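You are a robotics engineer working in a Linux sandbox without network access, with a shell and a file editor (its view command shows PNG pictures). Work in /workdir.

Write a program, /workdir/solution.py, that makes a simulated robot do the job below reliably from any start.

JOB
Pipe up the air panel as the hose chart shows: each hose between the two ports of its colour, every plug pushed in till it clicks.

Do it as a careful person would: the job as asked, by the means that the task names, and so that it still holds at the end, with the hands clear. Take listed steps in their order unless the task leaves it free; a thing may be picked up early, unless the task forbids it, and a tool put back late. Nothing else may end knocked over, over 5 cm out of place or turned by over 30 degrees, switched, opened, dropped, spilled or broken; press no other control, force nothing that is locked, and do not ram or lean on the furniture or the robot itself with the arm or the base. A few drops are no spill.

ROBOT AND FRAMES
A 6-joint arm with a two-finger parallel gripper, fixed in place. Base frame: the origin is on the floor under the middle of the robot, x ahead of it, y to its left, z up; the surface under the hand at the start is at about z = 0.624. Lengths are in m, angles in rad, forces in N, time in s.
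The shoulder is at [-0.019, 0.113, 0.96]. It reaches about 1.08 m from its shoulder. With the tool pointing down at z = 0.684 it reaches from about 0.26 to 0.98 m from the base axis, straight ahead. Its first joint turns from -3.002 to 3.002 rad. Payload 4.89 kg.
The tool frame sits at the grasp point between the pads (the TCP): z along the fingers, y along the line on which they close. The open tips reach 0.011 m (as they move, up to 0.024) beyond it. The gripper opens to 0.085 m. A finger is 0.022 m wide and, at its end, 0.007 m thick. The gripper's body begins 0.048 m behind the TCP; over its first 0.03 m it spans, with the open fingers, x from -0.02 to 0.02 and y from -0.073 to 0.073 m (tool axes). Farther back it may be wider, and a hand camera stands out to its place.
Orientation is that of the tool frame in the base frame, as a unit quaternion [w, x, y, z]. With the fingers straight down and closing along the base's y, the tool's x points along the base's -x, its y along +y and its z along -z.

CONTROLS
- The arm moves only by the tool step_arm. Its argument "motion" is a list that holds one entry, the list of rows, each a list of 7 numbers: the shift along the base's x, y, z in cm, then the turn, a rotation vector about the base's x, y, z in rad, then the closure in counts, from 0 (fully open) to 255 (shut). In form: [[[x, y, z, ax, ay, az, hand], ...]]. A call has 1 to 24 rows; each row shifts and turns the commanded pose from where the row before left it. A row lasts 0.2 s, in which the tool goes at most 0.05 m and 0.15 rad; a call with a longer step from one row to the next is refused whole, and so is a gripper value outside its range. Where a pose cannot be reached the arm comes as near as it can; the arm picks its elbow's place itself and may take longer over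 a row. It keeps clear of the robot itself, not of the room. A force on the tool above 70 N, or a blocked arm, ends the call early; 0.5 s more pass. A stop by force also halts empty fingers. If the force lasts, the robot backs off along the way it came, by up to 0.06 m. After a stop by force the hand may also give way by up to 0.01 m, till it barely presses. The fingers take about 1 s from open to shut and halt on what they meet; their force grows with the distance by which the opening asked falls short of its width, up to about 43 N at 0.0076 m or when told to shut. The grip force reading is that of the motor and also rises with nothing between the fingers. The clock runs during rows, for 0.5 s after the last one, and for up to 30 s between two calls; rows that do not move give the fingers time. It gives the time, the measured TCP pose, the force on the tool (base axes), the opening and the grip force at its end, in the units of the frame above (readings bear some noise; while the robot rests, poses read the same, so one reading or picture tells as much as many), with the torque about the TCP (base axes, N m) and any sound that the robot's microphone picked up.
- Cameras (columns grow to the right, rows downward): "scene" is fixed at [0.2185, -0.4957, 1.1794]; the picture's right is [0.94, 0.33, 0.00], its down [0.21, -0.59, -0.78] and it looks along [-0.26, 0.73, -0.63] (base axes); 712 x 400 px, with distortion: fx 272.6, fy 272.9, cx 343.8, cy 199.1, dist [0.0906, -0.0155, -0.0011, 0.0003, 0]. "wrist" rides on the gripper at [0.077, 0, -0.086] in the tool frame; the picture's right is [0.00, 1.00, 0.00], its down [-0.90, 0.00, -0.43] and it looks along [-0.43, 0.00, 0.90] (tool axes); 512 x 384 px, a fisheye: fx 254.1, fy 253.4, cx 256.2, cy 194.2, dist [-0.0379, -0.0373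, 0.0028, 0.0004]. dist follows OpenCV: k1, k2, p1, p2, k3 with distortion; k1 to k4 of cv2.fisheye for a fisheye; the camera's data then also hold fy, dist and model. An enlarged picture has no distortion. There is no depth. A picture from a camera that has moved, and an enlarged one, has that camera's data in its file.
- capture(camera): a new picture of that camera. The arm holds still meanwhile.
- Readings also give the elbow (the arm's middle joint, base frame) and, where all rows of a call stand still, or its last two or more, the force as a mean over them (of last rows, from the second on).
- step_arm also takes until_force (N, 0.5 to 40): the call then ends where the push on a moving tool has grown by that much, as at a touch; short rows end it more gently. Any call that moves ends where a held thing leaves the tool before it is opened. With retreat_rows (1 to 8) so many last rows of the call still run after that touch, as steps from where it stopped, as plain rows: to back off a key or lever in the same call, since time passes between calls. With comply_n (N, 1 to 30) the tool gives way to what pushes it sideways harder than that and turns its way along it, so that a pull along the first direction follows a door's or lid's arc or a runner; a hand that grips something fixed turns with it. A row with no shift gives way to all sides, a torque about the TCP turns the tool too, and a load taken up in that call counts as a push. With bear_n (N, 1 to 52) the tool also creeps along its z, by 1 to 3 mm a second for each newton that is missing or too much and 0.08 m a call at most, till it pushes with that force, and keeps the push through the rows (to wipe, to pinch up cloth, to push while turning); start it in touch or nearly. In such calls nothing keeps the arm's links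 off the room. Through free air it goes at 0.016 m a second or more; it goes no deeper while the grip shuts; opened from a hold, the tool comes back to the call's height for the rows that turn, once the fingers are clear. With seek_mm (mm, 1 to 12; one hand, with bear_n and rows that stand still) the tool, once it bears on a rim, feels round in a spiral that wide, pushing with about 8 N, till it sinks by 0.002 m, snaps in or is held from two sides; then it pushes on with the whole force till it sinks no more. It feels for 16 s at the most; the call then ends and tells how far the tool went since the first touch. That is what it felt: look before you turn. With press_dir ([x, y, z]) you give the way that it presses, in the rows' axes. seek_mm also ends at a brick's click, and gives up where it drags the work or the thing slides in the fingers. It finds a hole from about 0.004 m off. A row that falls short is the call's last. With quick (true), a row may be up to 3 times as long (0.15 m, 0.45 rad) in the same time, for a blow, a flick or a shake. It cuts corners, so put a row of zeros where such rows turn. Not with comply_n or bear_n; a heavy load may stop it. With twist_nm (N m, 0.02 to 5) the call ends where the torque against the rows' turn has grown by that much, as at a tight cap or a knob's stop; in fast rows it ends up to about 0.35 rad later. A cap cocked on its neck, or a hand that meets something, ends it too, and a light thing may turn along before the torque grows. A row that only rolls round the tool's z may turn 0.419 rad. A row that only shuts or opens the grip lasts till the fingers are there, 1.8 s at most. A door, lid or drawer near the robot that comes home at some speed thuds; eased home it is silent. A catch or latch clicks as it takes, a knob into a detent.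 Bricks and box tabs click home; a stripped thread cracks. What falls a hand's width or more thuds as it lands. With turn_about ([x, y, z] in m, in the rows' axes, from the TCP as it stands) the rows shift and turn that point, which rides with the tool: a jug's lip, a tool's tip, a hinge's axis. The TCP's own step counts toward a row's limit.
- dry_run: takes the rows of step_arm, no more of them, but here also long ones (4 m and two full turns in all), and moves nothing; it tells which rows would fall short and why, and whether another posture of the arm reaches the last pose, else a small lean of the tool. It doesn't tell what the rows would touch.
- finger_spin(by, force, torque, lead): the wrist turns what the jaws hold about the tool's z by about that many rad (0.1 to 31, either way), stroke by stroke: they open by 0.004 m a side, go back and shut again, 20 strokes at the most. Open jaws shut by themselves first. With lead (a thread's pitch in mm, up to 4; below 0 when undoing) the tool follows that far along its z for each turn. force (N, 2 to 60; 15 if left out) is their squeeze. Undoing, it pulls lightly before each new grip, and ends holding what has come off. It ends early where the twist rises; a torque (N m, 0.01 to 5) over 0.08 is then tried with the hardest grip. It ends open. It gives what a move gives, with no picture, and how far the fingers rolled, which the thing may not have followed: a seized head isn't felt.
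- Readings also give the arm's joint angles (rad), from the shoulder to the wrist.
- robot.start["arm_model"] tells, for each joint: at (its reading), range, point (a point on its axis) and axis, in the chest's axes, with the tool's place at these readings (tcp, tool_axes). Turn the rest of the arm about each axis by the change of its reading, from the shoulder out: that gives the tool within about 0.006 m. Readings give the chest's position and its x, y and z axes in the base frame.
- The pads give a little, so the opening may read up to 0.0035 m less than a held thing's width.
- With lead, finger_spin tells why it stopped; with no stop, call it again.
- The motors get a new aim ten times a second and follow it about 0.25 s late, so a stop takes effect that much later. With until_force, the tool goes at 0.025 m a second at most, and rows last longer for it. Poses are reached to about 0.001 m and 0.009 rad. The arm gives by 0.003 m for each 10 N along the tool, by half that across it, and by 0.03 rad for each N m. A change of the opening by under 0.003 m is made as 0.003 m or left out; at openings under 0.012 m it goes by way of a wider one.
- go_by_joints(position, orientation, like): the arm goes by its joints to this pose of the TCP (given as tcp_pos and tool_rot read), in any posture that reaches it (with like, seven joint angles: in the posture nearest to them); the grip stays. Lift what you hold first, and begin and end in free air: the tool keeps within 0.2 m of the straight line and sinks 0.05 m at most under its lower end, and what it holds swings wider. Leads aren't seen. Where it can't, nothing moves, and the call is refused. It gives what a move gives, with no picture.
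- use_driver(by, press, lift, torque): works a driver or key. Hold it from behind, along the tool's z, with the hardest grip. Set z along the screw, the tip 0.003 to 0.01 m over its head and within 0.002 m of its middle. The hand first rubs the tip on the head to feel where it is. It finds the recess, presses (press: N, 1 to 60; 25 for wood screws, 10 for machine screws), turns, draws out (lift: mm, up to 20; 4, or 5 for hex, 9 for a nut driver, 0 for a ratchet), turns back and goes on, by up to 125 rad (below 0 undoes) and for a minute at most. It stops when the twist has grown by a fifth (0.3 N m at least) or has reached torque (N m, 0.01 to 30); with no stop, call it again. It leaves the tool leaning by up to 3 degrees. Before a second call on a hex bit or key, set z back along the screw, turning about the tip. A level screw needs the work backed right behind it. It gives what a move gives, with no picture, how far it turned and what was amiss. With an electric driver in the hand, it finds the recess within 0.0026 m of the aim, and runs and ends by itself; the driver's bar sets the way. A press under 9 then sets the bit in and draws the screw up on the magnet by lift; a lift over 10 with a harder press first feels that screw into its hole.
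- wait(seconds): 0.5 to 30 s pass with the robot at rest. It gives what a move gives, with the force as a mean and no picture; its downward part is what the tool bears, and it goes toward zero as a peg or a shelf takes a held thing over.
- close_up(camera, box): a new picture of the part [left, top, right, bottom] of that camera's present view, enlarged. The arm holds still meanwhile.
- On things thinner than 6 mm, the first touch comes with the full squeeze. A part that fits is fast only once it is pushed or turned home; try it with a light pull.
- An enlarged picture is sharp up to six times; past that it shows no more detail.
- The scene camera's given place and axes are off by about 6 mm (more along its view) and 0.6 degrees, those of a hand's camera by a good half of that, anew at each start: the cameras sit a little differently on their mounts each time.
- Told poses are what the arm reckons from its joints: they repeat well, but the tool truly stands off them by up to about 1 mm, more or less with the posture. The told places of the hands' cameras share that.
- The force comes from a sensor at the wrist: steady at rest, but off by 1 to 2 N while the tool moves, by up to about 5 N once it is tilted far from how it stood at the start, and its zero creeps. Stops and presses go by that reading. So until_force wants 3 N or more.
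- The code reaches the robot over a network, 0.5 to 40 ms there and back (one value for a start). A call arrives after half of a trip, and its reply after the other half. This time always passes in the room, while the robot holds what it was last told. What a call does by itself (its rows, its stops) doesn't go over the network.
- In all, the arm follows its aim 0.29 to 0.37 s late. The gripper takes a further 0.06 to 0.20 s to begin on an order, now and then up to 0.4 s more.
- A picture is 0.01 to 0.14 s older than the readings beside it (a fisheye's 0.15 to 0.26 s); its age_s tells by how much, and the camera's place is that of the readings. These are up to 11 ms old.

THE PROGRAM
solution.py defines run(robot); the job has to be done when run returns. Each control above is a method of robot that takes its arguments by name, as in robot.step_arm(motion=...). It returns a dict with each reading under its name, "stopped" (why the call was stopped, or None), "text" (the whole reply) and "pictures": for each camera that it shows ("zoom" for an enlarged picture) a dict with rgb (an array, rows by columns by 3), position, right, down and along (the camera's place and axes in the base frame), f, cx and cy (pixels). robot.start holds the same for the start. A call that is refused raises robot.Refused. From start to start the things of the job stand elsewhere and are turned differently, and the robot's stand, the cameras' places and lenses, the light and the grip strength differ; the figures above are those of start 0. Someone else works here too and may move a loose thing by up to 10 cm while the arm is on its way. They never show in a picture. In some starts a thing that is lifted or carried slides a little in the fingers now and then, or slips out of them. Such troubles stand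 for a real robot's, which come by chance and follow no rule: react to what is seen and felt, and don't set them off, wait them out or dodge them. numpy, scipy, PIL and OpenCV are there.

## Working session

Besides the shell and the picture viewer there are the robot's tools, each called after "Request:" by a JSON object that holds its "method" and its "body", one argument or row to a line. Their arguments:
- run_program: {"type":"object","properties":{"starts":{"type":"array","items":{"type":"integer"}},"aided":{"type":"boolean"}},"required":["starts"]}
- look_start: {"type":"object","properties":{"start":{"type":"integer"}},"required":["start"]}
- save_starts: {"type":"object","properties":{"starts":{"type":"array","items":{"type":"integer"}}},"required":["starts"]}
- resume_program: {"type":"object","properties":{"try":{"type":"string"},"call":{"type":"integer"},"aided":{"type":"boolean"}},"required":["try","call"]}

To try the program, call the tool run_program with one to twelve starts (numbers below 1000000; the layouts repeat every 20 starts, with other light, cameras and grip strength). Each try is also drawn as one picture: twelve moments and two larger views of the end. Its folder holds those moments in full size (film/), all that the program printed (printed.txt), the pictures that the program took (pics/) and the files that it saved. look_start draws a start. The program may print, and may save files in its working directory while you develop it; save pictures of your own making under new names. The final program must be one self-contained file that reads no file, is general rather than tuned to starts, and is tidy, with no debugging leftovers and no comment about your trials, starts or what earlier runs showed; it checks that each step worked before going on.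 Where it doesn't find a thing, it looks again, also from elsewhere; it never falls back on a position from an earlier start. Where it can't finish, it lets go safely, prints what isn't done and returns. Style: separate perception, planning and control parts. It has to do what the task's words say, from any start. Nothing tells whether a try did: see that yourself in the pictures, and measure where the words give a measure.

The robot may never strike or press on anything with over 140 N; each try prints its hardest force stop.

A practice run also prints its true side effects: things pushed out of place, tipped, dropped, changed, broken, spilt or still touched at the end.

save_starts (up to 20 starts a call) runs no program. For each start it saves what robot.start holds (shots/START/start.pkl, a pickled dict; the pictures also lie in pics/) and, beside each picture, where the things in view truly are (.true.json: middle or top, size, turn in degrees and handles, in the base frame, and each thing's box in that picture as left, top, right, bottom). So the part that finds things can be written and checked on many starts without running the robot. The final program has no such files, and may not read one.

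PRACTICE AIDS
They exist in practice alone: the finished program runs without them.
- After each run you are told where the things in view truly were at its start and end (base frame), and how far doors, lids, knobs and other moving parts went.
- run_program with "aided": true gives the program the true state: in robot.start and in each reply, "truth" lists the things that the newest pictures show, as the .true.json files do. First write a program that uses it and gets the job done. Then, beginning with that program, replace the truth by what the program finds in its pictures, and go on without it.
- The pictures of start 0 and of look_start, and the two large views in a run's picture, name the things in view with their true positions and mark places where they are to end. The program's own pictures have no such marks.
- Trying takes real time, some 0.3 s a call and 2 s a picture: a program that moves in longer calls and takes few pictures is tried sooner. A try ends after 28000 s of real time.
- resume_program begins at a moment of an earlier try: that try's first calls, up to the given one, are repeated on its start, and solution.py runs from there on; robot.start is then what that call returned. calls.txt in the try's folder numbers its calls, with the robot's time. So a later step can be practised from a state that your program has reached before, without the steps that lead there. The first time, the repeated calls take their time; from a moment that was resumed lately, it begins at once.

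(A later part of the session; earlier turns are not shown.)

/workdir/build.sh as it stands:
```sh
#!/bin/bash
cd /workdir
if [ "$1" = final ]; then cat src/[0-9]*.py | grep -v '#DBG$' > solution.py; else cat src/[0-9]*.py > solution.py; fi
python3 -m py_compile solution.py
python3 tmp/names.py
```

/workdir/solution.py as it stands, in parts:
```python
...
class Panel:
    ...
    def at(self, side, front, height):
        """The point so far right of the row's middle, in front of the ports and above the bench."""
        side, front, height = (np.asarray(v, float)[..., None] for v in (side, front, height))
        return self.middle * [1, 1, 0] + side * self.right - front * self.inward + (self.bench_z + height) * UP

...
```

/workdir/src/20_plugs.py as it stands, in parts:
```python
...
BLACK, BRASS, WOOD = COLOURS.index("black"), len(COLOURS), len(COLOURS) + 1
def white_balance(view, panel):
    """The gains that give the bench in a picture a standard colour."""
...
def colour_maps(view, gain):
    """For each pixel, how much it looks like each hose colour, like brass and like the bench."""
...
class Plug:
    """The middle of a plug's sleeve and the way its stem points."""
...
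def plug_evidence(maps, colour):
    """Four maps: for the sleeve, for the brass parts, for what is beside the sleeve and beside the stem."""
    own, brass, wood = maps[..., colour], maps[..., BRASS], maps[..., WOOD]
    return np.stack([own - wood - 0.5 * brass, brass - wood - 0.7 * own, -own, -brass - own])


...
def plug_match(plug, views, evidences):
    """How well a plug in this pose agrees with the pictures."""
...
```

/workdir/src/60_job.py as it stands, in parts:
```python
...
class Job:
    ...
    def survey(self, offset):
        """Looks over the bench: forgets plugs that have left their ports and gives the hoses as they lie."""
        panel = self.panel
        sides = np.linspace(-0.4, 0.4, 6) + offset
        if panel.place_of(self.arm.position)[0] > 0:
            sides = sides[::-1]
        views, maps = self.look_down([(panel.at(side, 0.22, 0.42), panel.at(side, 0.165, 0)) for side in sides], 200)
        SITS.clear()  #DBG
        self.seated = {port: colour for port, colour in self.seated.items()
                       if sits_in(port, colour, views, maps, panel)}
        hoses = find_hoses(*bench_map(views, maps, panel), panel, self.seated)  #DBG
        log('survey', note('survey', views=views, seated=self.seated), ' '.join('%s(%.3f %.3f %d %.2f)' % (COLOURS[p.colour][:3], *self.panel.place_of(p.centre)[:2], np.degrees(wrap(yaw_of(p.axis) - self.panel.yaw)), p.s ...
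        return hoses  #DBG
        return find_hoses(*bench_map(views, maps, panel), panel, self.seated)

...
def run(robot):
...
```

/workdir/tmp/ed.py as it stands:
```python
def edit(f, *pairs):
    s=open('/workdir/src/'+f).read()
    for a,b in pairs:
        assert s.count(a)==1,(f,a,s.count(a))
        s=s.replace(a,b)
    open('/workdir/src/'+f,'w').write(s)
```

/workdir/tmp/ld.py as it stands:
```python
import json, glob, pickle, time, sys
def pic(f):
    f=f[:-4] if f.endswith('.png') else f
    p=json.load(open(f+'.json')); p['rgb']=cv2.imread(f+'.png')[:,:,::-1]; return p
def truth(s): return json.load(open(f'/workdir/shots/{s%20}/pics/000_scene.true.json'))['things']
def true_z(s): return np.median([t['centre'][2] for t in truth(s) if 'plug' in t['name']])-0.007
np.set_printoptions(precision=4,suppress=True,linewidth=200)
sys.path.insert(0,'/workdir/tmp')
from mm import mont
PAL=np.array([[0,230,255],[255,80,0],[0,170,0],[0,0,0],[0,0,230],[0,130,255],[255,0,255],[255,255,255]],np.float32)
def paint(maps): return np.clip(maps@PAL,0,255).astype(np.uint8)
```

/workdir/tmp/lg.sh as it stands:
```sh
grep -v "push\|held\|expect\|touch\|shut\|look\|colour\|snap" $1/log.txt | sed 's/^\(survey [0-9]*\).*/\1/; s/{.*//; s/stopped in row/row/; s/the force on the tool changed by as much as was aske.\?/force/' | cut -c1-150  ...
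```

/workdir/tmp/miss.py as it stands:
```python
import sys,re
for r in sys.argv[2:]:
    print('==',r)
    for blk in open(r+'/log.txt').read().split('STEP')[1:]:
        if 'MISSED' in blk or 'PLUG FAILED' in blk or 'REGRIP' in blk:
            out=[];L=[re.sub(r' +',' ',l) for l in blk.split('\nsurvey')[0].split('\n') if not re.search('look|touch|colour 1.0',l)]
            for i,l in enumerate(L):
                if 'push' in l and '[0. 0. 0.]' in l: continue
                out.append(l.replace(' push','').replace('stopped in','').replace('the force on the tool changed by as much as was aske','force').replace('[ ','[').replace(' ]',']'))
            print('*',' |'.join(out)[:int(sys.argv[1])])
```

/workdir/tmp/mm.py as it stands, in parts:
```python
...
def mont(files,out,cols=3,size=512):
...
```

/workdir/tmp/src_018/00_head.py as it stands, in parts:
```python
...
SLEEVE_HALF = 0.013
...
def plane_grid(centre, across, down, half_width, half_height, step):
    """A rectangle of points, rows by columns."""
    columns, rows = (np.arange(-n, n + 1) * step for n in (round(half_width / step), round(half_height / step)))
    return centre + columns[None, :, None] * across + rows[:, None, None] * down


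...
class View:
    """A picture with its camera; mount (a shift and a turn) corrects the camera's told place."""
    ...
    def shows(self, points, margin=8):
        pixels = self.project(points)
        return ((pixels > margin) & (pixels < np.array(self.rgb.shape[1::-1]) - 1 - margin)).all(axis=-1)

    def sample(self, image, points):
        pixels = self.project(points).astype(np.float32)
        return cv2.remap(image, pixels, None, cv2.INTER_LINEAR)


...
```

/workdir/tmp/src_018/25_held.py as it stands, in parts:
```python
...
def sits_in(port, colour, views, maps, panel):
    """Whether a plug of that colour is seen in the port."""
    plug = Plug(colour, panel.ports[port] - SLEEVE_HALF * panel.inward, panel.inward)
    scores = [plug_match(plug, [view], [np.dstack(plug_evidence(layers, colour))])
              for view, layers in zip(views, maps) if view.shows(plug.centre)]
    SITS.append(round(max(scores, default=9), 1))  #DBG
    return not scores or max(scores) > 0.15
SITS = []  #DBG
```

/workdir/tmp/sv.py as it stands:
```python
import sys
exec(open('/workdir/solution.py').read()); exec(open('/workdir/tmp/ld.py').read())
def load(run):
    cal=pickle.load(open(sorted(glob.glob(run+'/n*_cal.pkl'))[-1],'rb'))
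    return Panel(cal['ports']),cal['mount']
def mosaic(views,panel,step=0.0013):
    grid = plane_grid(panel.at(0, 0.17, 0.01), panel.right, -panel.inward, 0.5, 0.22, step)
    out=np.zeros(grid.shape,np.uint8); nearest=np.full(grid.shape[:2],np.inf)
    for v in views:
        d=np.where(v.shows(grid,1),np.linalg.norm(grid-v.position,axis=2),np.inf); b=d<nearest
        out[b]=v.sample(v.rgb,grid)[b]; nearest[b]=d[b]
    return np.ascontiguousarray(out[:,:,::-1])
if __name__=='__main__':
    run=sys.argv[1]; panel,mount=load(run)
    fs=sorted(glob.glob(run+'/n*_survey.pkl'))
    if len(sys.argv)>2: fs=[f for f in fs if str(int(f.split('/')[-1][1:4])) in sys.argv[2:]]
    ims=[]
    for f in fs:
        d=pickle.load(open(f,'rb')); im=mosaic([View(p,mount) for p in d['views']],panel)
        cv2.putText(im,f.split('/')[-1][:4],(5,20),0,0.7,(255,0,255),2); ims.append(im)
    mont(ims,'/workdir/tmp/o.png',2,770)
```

View /workdir/runs/020_start72/film.png

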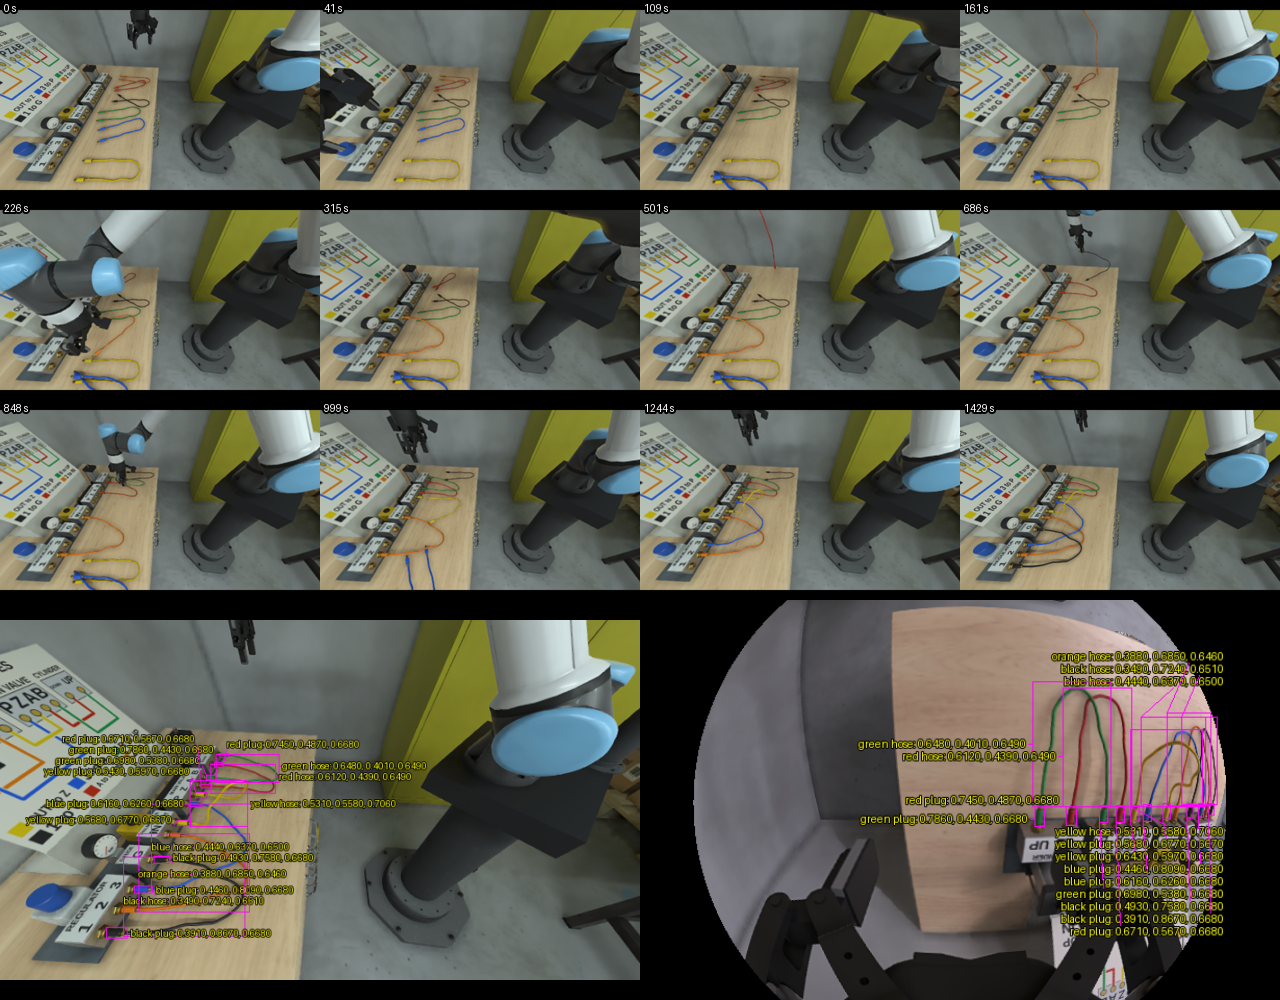

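```bash
cd /workdir && ls runs/020_start72 | grep survey | tail -8 | tr '\n' ' '; python3 tmp/sv.py runs/020_start72 39 42 45 $(ls runs/020_start72 | grep survey | tail -1 | cut -c3-4); python3 tmp/miss.py 1300 runs/020_start62 runs/020_start69;  for r in 68 69 87; do bash tmp/lg.sh runs/020_start$r | sed 's/plan .* STEP/STEP/' | grep "CARRY" | cut -c1-260; done
```

```text
n034_survey.pkl n036_survey.pkl n039_survey.pkl n042_survey.pkl n045_survey.pkl n048_survey.pkl n051_survey.pkl n054_survey.pkl == runs/020_start62
*  blue to 2 None from [-0.091 0.176 0.007] 413.8 | plug h 10.0 pitch -14.9 score 1.07 r 7 open 26.0 side 0.0 swerve 0 cost 5.0 | shut 0.0133 height 26.5 [-0.16 0.16 -0.08] | expect [-2.2 -0. 16.5] | held 17 0.0133 [-0.8 -0. 16.5] pitch -5 margin 0.21 score 3.3 | [-0.2 1.8 1.6] [1. -6. 3.2] | [-0.4 3.8 1.6] [0.9 -7. 5.] | [-0.4 5. 1.7] [2.1 -13.4 5.5] | [-0.5 5.7 1.4] [2. -19. 4.6] | [-0.4 6.2 1.1] [2. -23. 5.2] | [-0.4 6.3 1.1] [0.5 -24.7 4.] | REGRIP | [-0.2 6.9 2.2] [-1.5 0.1 0.5] | [-0. 7. 2.6] [-0.6 -15.1 4.7] | [-0.4 8. 2.] [0.6 -25.8 5.5] | [-0.5 9.5 1.6] [0.8 -28.5 4.5] | [-0.4 11.2 1.] [0. -28.5 2.9] | [-0.5 12.6 1.2] [-0.1 -29.8 1.7] | [-0.2 13.5 1.] [-0.2 -30.4 0.9] | [-0.1 14.2 0.9] [-0.3 -30.4 1.] | [-0.4 14.9 0.8] [-0.4 -30. 1.1] | [-0.3 16. 0.6] [0.7 -31.7 1.5] | MISSED BORE 0.0 0.0 True | held 18 0.0133 [2.6 0. 16.5] pitch -4 margin 0.42 score 3.3 | [-0.1 2.1 -1.1] [-2.4 -4. -1.1] | [-0.2 4.6 -1.] [-1.3 -5.8 -1.3] | [-0.4 6.1 -0.9] [-0.2 -14.2 1.5] | [-0.3 7. -0.9] [-0.1 -24.8 3.4] | [-0.3 7.5 -1.2] [-0.3 -27.9 4.] | [-0.3 7.6 -1.2] [0.7 -30.9 4.1] | REGRIP | [-0.1 7.5 0.7] [-0.9 0.7 0.1] | [-0.3 7.9 1.] [-0.3 -15.1 3.6] | heard snap 531.7 | [-0.3 12.2 1.1] [0.3 -18.4 4.2]
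== runs/020_start69
*  yellow to 7 None from [0.128 0.198 0.007] 918.5 | plug h 9.4 pitch -12.6 score 1.08 r 7 open 26.0 side 0.0 swerve 0 cost 1.0 | shut 0.0133 height 25.7 [-0.34 -0.2 0.37] | expect [-2. -0.1 16.3] | held 35 0.0133 [-0.8 -0. 16.3] pitch -2 margin 0.30 score 3.1 | [-0.3 -1.7 0.4] [1.1 -16. 5.] | MISSED BORE 0.0 0.0 True | held 36 0.0133 [-0.6 -0. 16.3] pitch -1 margin 0.24 score 3.0 | [-0.3 1.2 0.2] [-0.4 -3.5 1.8] | [-0.5 3.4 -0.1] [-0.6 -5.5 1.6] | [-0.5 5.2 0.2] [-1.5 -10.2 3.] | [-0.5 6.5 0.3] [-1. -17.6 3.8] | heard snap 995.7 | [-0.6 10.4 0.3] [-0. -16.8 1.8] | [-0.5 10.5 0.3] [-0.8 -17.5 2.2]
 32 STEP green to 9 0.32 from [-0.042 0.131 0.007] 882.5 plug h 7.0 pitch -1.1 score 1.25 r 7 open 26.0 side 0.0 swerve 14 cost 12.8 stop row 3: force912.8 [ 2.1 0.7 -5.7] z 0.804 CARRY FAILED 0.0136 
 28 STEP yellow to 5 0.165 from [-0.175 0.109 0.007] 761.5 plug h 7.1 pitch -2.1 score 0.87 r 7 open 26.0 side 0.0 swerve -30 cost 15.3 stop row 3: force793.4 [ 4.1 1.5 -5.2] z 0.814 CARRY FAILED 0.0133 
 29 STEP orange to 4 None from [-0.154 0.168 0.007] 822.6 plug h 20.7 pitch 10.4 score 1.41 r 3 open 18.0 side 0.0 swerve 0 cost 45.4 CLEARING -0.36 None stop row 3: force852.3 [ 5.7 2.1 -2.3] z 0.730 CARRY FAILED 0.0053 stop row 3: force856.2 [3.7 1.4 0.3] z 
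```

View /workdir/tmp/o.png

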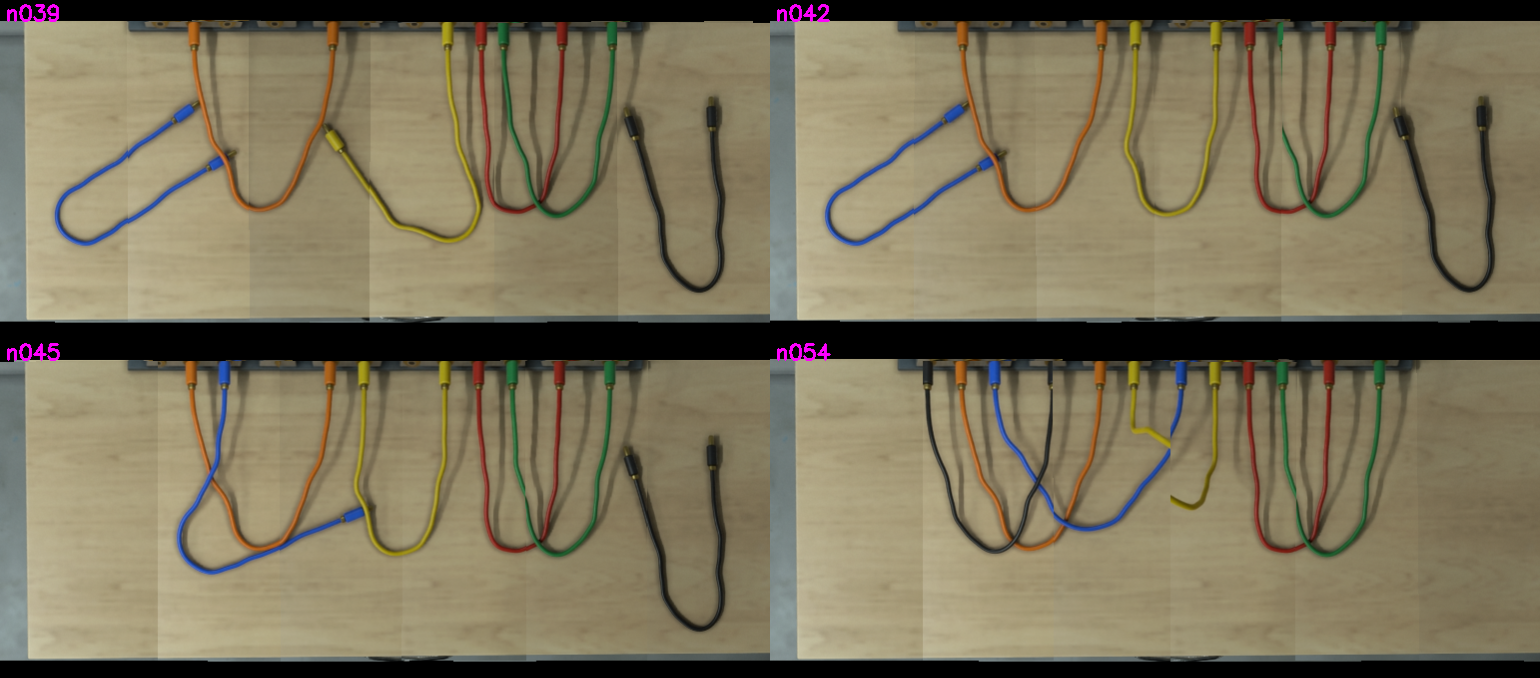

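```bash
cd /workdir && cat > tmp/sits.py <<'E'
exec(open('/workdir/tmp/sv.py').read().split("if __name__")[0])
from multiprocessing import Pool
chart={3:[0,3],5:[1,4],1:[2,6],0:[5,7],4:[8,10],2:[9,11]}
col={p:c for c,ps in chart.items() for p in ps}
def one(run):
    panel,mount=load(run); out=[]
    for f in sorted(glob.glob(run+'/n*_survey.pkl')):
        d=pickle.load(open(f,'rb')); V=[View(p,mount) for p in d['views']]; M=[colour_maps(v,white_balance(v,panel)) for v in V]
        for port in range(12):
            plug = Plug(col[port], panel.ports[port] - SLEEVE_HALF * panel.inward, panel.inward)
            s=[plug_match(plug, [view], [np.dstack(plug_evidence(layers, col[port]))]) for view, layers in zip(V,M) if view.shows(plug.centre)]
            out.append((round(float(max(s,default=np.nan)),2),port in d['seated'],len(s),run[5:],f[-14:-11],port))
    return out
cv2.setNumThreads(1)
with Pool(4) as p: R=sum(p.map(one,sys.argv[1:]),[])
S=sorted(r for r in R if r[1] and r[2]); E=sorted((r for r in R if not r[1] and r[2]),reverse=True)
print(len(S),len(E),'unseen',sum(r[2]==0 for r in R)); print(*S[:10],sep='\n'); print(*E[:10],sep='\n'); print(np.percentile([e[0] for e in E],[50,90,99]))
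E
nproc; time python3 tmp/sits.py runs/018_* runs/020_*
```

```text
2
2445 2391 unseen 0
(0.3, True, 3, '020_start68', '026', 6)
(0.3, True, 3, '020_start68', '032', 6)
(0.3, True, 3, '020_start68', '039', 6)
(0.31, True, 3, '020_start68', '014', 6)
(0.33, True, 3, '020_start68', '011', 6)
(0.33, True, 3, '020_start68', '036', 6)
(0.37, True, 3, '020_start68', '020', 6)
(0.37, True, 3, '020_start68', '029', 6)
(0.4, True, 3, '018_start79', '039', 6)
(0.4, True, 3, '020_start68', '023', 6)
(-0.55, False, 3, '020_start87', '038', 8)
(-0.6, False, 3, '018_start63', '020', 4)
(-0.61, False, 3, '018_start63', '020', 5)
(-0.62, False, 3, '020_start87', '034', 8)
(-0.65, False, 3, '020_start87', '031', 8)
(-0.65, False, 3, '020_start87', '029', 8)
(-0.69, False, 3, '020_start87', '036', 8)
(-0.72, False, 3, '018_start79', '010', 8)
(-0.74, False, 3, '018_start79', '037', 8)
(-0.75, False, 3, '018_start79', '028', 8)
[-1.19 -1.06 -0.89]
real	0m35.919s
user	1m7.645s
sys	0m2.343s
```

```bash
cd /workdir && cat > tmp/z.py <<'E'
exec(open('/workdir/tmp/sv.py').read().split("if __name__")[0])
R=[]
for run,n in (('020_start68',26),('018_start79',39)):
    panel,mount=load('runs/'+run); d=pickle.load(open('runs/%s/n%03d_survey.pkl'%(run,n),'rb')); V=[View(p,mount) for p in d['views']]
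    c=panel.ports[6]-0.02*panel.inward
    v=min(V,key=lambda v:np.linalg.norm(v.position-c)); M=colour_maps(v,white_balance(v,panel))
    g=plane_grid(c,panel.right,-panel.inward,0.09,0.04,0.0004)
    R+= [np.ascontiguousarray(v.sample(v.rgb,g)[...,::-1]),(v.sample(M,g)[...,[1,BRASS,BLACK]]*255).astype(np.uint8)]
mont(R,'tmp/o.png',2,600)
E
python3 tmp/z.py; cat runs/01[89]_*/log.txt runs/020_*/log.txt | awk '/^STEP/{c=$2} /plug h/{ if ($7>0) print c,$7}' | sort -k1,1 -k2,2n | awk '{n[$1]++; if(n[$1]<=4) s[$1]=s[$1]" "$2} END{for(c in s) print c,n[c],s[c]}'
```

```text
orange 67  0.67 0.93 0.93 0.93
red 63  0.98 1.20 1.22 1.23
yellow 61  0.74 0.87 1.07 1.08
black 75  1.03 1.05 1.13 1.15
green 63  1.01 1.04 1.20 1.24
blue 73  0.88 0.89 0.89 0.89
```

View /workdir/tmp/o.png

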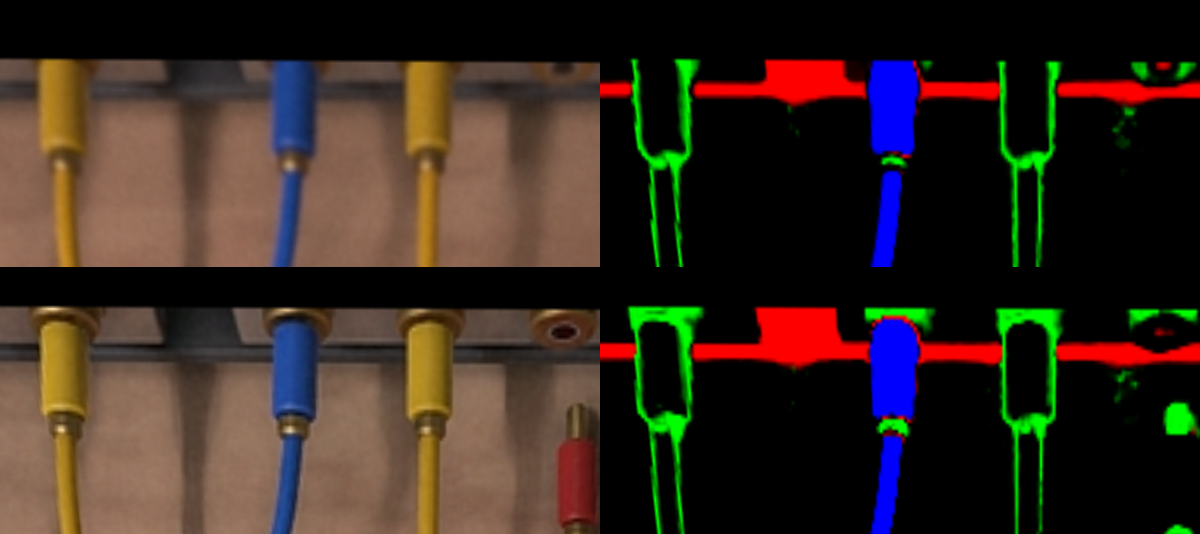

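```bash
cd /workdir && python3 - <<'E'
exec(open('/workdir/tmp/ed.py').read())
edit('25_held.py',('max(scores) > 0.15','max(scores) > -0.1'))
edit('60_job.py',('panel.at(side, 0.165, 0)) for side in sides], 200)','panel.at(side, 0.16, 0)) for side in sides], 206)'))
E
./build.sh final; wc -l solution.py; python3 -m pycodestyle --max-line-length=120 solution.py 2>&1 | head -5; python3 - <<'E'
import re
L=open('/workdir/solution.py').read().split('\n')
for i,l in enumerate(L):
    if l.rstrip()!=l: print('trail',i+1)
    if i>3 and L[i-1]==L[i-2]==L[i-3]=='' : print('3 blank',i+1)
    if re.match(r'(def|class|@)',l) and not L[i-1].startswith(('@','#')) and not (L[i-1]=='' and (L[i-2]=='' or L[i-2].startswith('# ---'))): print('spacing',i+1,l)
E
grep -nE "DBG|pickle|open\(|log\(|note\(|truth|print\(|start [0-9]|trial" solution.py; grep -n -A1 "^# ----" solution.py | grep -v "\-\-\-\-\|^--\|-$"; sed -n '/^def hose_spots/,/^BLACK, BRASS/p' solution.py | tail -n +11
```

```text
unused []
1280 solution.py
python3.13: No module named pycodestyle
528:    shades = np.log([cv2.GaussianBlur(view.rgb.astype(np.float32), (0, 0), 1.0) + 12 for view in views])
1277:        print(f"The robot refused a call: {refusal}")
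1280:    print(job.report())
20-# Dimensions and geometry
111-# Perception: the panel and its chart
289-# Perception: hoses and plugs
564-# Planning: grasps
698-# Planning: the order of moves
867-# Control: the arm
970-# Control: the job


def find_port_row(view):
    """The panel, roughly: brass spots in a line, spaced as its ports are."""
    below = np.array([*view.position[:2], NOMINAL_BENCH_Z + PORT_HEIGHT])
    grid = plane_grid(below, heading(0), heading(np.pi / 2), 0.7, 0.7, 0.003)
    r, g, b = np.moveaxis(view.sample(view.rgb, grid).astype(np.float32), 2, 0)
    brass = (np.minimum(r, g) - b) / (r + 25)
    spot = cv2.GaussianBlur(brass, (0, 0), 1.8)
    spot -= cv2.morphologyEx(spot, cv2.MORPH_OPEN, np.ones((13, 13)))
    rows, columns = peaks(spot, 7, 0.05)
    spots = grid[rows[:250], columns[:250]]
    best_score, best = 0, None
    for first, last in ((0, 11), (1, 9), (3, 10), (2, 8)):
        spans = (spots[None] - spots[:, None]) / (PORT_OFFSETS[last] - PORT_OFFSETS[first])
        leftmost, rightmost = np.nonzero((np.abs(np.linalg.norm(spans, axis=2) - 1) < 0.1)
                                         & (np.cross(spans, spots[:, None] - below)[..., 2] > 0.05))
        for i, j in zip(leftmost, rightmost):
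            row = spots[i] + np.outer(PORT_OFFSETS - PORT_OFFSETS[first], spans[i, j])
            miss = np.linalg.norm(row[:, None] - spots, axis=2).min(axis=1)
            score = np.clip(1 - (miss / 0.011) ** 2, 0, 1).sum()
            if score > best_score:
                best_score, best = score, view.position + (row - view.position) / np.linalg.norm(spans[i, j])
    return Panel(best - FITTING_DEPTH * Panel(best).inward) if best_score > 7.5 else None


def find_bore(view, panel, port, reach):
    """Where the picture shows the middle of a port's bore, in the plane of the port's face, or None."""
    step, half = 0.0002, 0.006
    grid = plane_grid(port, panel.right, UP, reach + half, reach + half, step)
    r, g, b = np.moveaxis(view.sample(view.rgb, grid).astype(np.float32), 2, 0)
    radius = np.linalg.norm(plane_grid(0, panel.right, UP, half, half, step), axis=2)
    pattern = np.clip((radius - BORE_RADIUS) / 0.0006 + 0.5, 0, 1).astype(np.float32)
    face = (r + g) / 2 - b
    match = cv2.matchTemplate(face, pattern, cv2.TM_CCOEFF_NORMED)
    _, score, _, (column, row) = cv2.minMaxLoc(match)
    if score < 0.75 or not (0 < row < len(match) - 1 and 0 < column < len(match) - 1):
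        return None
    shift = [(a - c) / (2 * (a - 2 * m + c))
             for a, m, c in (match[row, column - 1:column + 2], match[row - 1:row + 2, column])]
    middle = len(match) // 2
    return port + step * ((column + shift[0] - middle) * panel.right + (row + shift[1] - middle) * UP)


def fit_panel(views, rough):
    """The panel and the camera's true seat on its mount, from the bores as seen from several sides."""
    panel, mount = rough, np.zeros(6)
    for reach in (0.018, 0.010, 0.004):
        sightings = []
        for view in (View(view.picture, mount) for view in views):
            bores = {i: find_bore(view, panel, port, reach) for i, port in enumerate(panel.ports) if view.shows(port)}
            seen = [i for i, bore in bores.items() if bore is not None]
            if seen:
                sightings.append((view.picture, seen, view.project([bores[i] for i in seen])))
        if sum(len(seen) for _, seen, _ in sightings) < 6:
            return None

        def row_of(values):
            return values[6:9] + np.outer(PORT_OFFSETS, heading(values[9]))

        def misses(values):
            errors = [values[:3] / 0.004, values[3:6] / 0.007]
            for picture, seen, pixels in sightings:
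                view = View(picture, values[:6])
                errors.append(np.cross(view.rays(pixels), row_of(values)[seen] - view.position).ravel() / 0.0002)
            return np.concatenate(errors)

        guess = np.concatenate([mount, panel.middle, [yaw_of(panel.right)]])
        fit = least_squares(misses, guess, loss="soft_l1", f_scale=2, x_scale=0.001)
        panel, mount = Panel(row_of(fit.x)), fit.x[:6]
    agreeing = np.linalg.norm(fit.fun[6:].reshape(-1, 3), axis=1) < 4
    return (panel, mount) if agreeing.sum() >= 3 * len(views) else None


def chart_inks(rgb):
    """A picture of the chart with its paper made white."""
    rgb = cv2.GaussianBlur(rgb.astype(np.float32), (0, 0), sigmaX=0.6, sigmaY=1.2)
    paper = cv2.blur(cv2.morphologyEx(rgb, cv2.MORPH_CLOSE, np.ones((15, 15))), (9, 9))
    return rgb / np.maximum(paper, 1)


def ink_name(ink):
    hue, saturation, value = cv2.cvtColor(ink.reshape(1, 1, 3), cv2.COLOR_RGB2HSV)[0, 0]
    if saturation * value < 0.13:
        return "black" if value < 0.7 else None
    names = ("red", "orange", "yellow", "green", "blue", "red")
    return names[np.searchsorted([11, 35, 80, 180, 290], hue)]


def spaced_like_ports(places):
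    return np.abs(np.polyval(np.polyfit(places, PORT_OFFSETS, 2), places) - PORT_OFFSETS).max() < 0.008


def read_chart(view):
    """For each colour, the two ports that its line joins, or None.

    A scan just under the chart's row of ports cuts twelve lines, two of each colour.
    """
    inks = chart_inks(view.rgb[::-1, ::-1])
    height, width = inks.shape[:2]
    votes = {}
    for slope in np.linspace(-0.12, 0.12, 9):
        shear = np.array([[1, 0, 0], [slope, 1, -slope * width / 2]])
        for scan in cv2.warpAffine(inks, shear, (width, height), borderValue=(1, 1, 1)):
            darkness = 1 - scan.min(axis=1)
            strokes = [part for part, in ndimage.find_objects(ndimage.label(darkness > 0.28)[0])]
            if not len(PORT_OFFSETS) <= len(strokes) <= len(PORT_OFFSETS) + 3:
                continue
            names = [ink_name(scan[part][np.argmax(darkness[part])]) for part in strokes]
            for first in range(len(names) - len(PORT_OFFSETS) + 1):
                order = tuple(names[first:first + len(PORT_OFFSETS)])
                places = [(part.start + part.stop) / 2 for part in strokes[first:first + len(order)]]
                if all(order.count(name) == 2 for name in COLOURS) and spaced_like_ports(places):
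                    votes[order] = votes.get(order, 0) + 1
    order = max(votes, key=votes.get, default=None)
    if order is None or votes[order] < max(4, 0.75 * sum(votes.values())):
        return None
    return {colour: [port for port, ink in enumerate(order) if ink == name] for colour, name in enumerate(COLOURS)}


# ---------------------------------------------------------------------------------------------------------------------
# Perception: hoses and plugs
# ---------------------------------------------------------------------------------------------------------------------

BLACK, BRASS, WOOD = COLOURS.index("black"), len(COLOURS), len(COLOURS) + 1grep: warning: stray \ before -
grep: warning: stray \ before -
grep: warning: stray \ before -
```

```bash
cd /workdir && cp solution.py tmp/final_021.py && python3 -c "import solution" && md5sum solution.py
```

```text
57e9cb739de6ed9ee7f28b37aab6f258  solution.py
```

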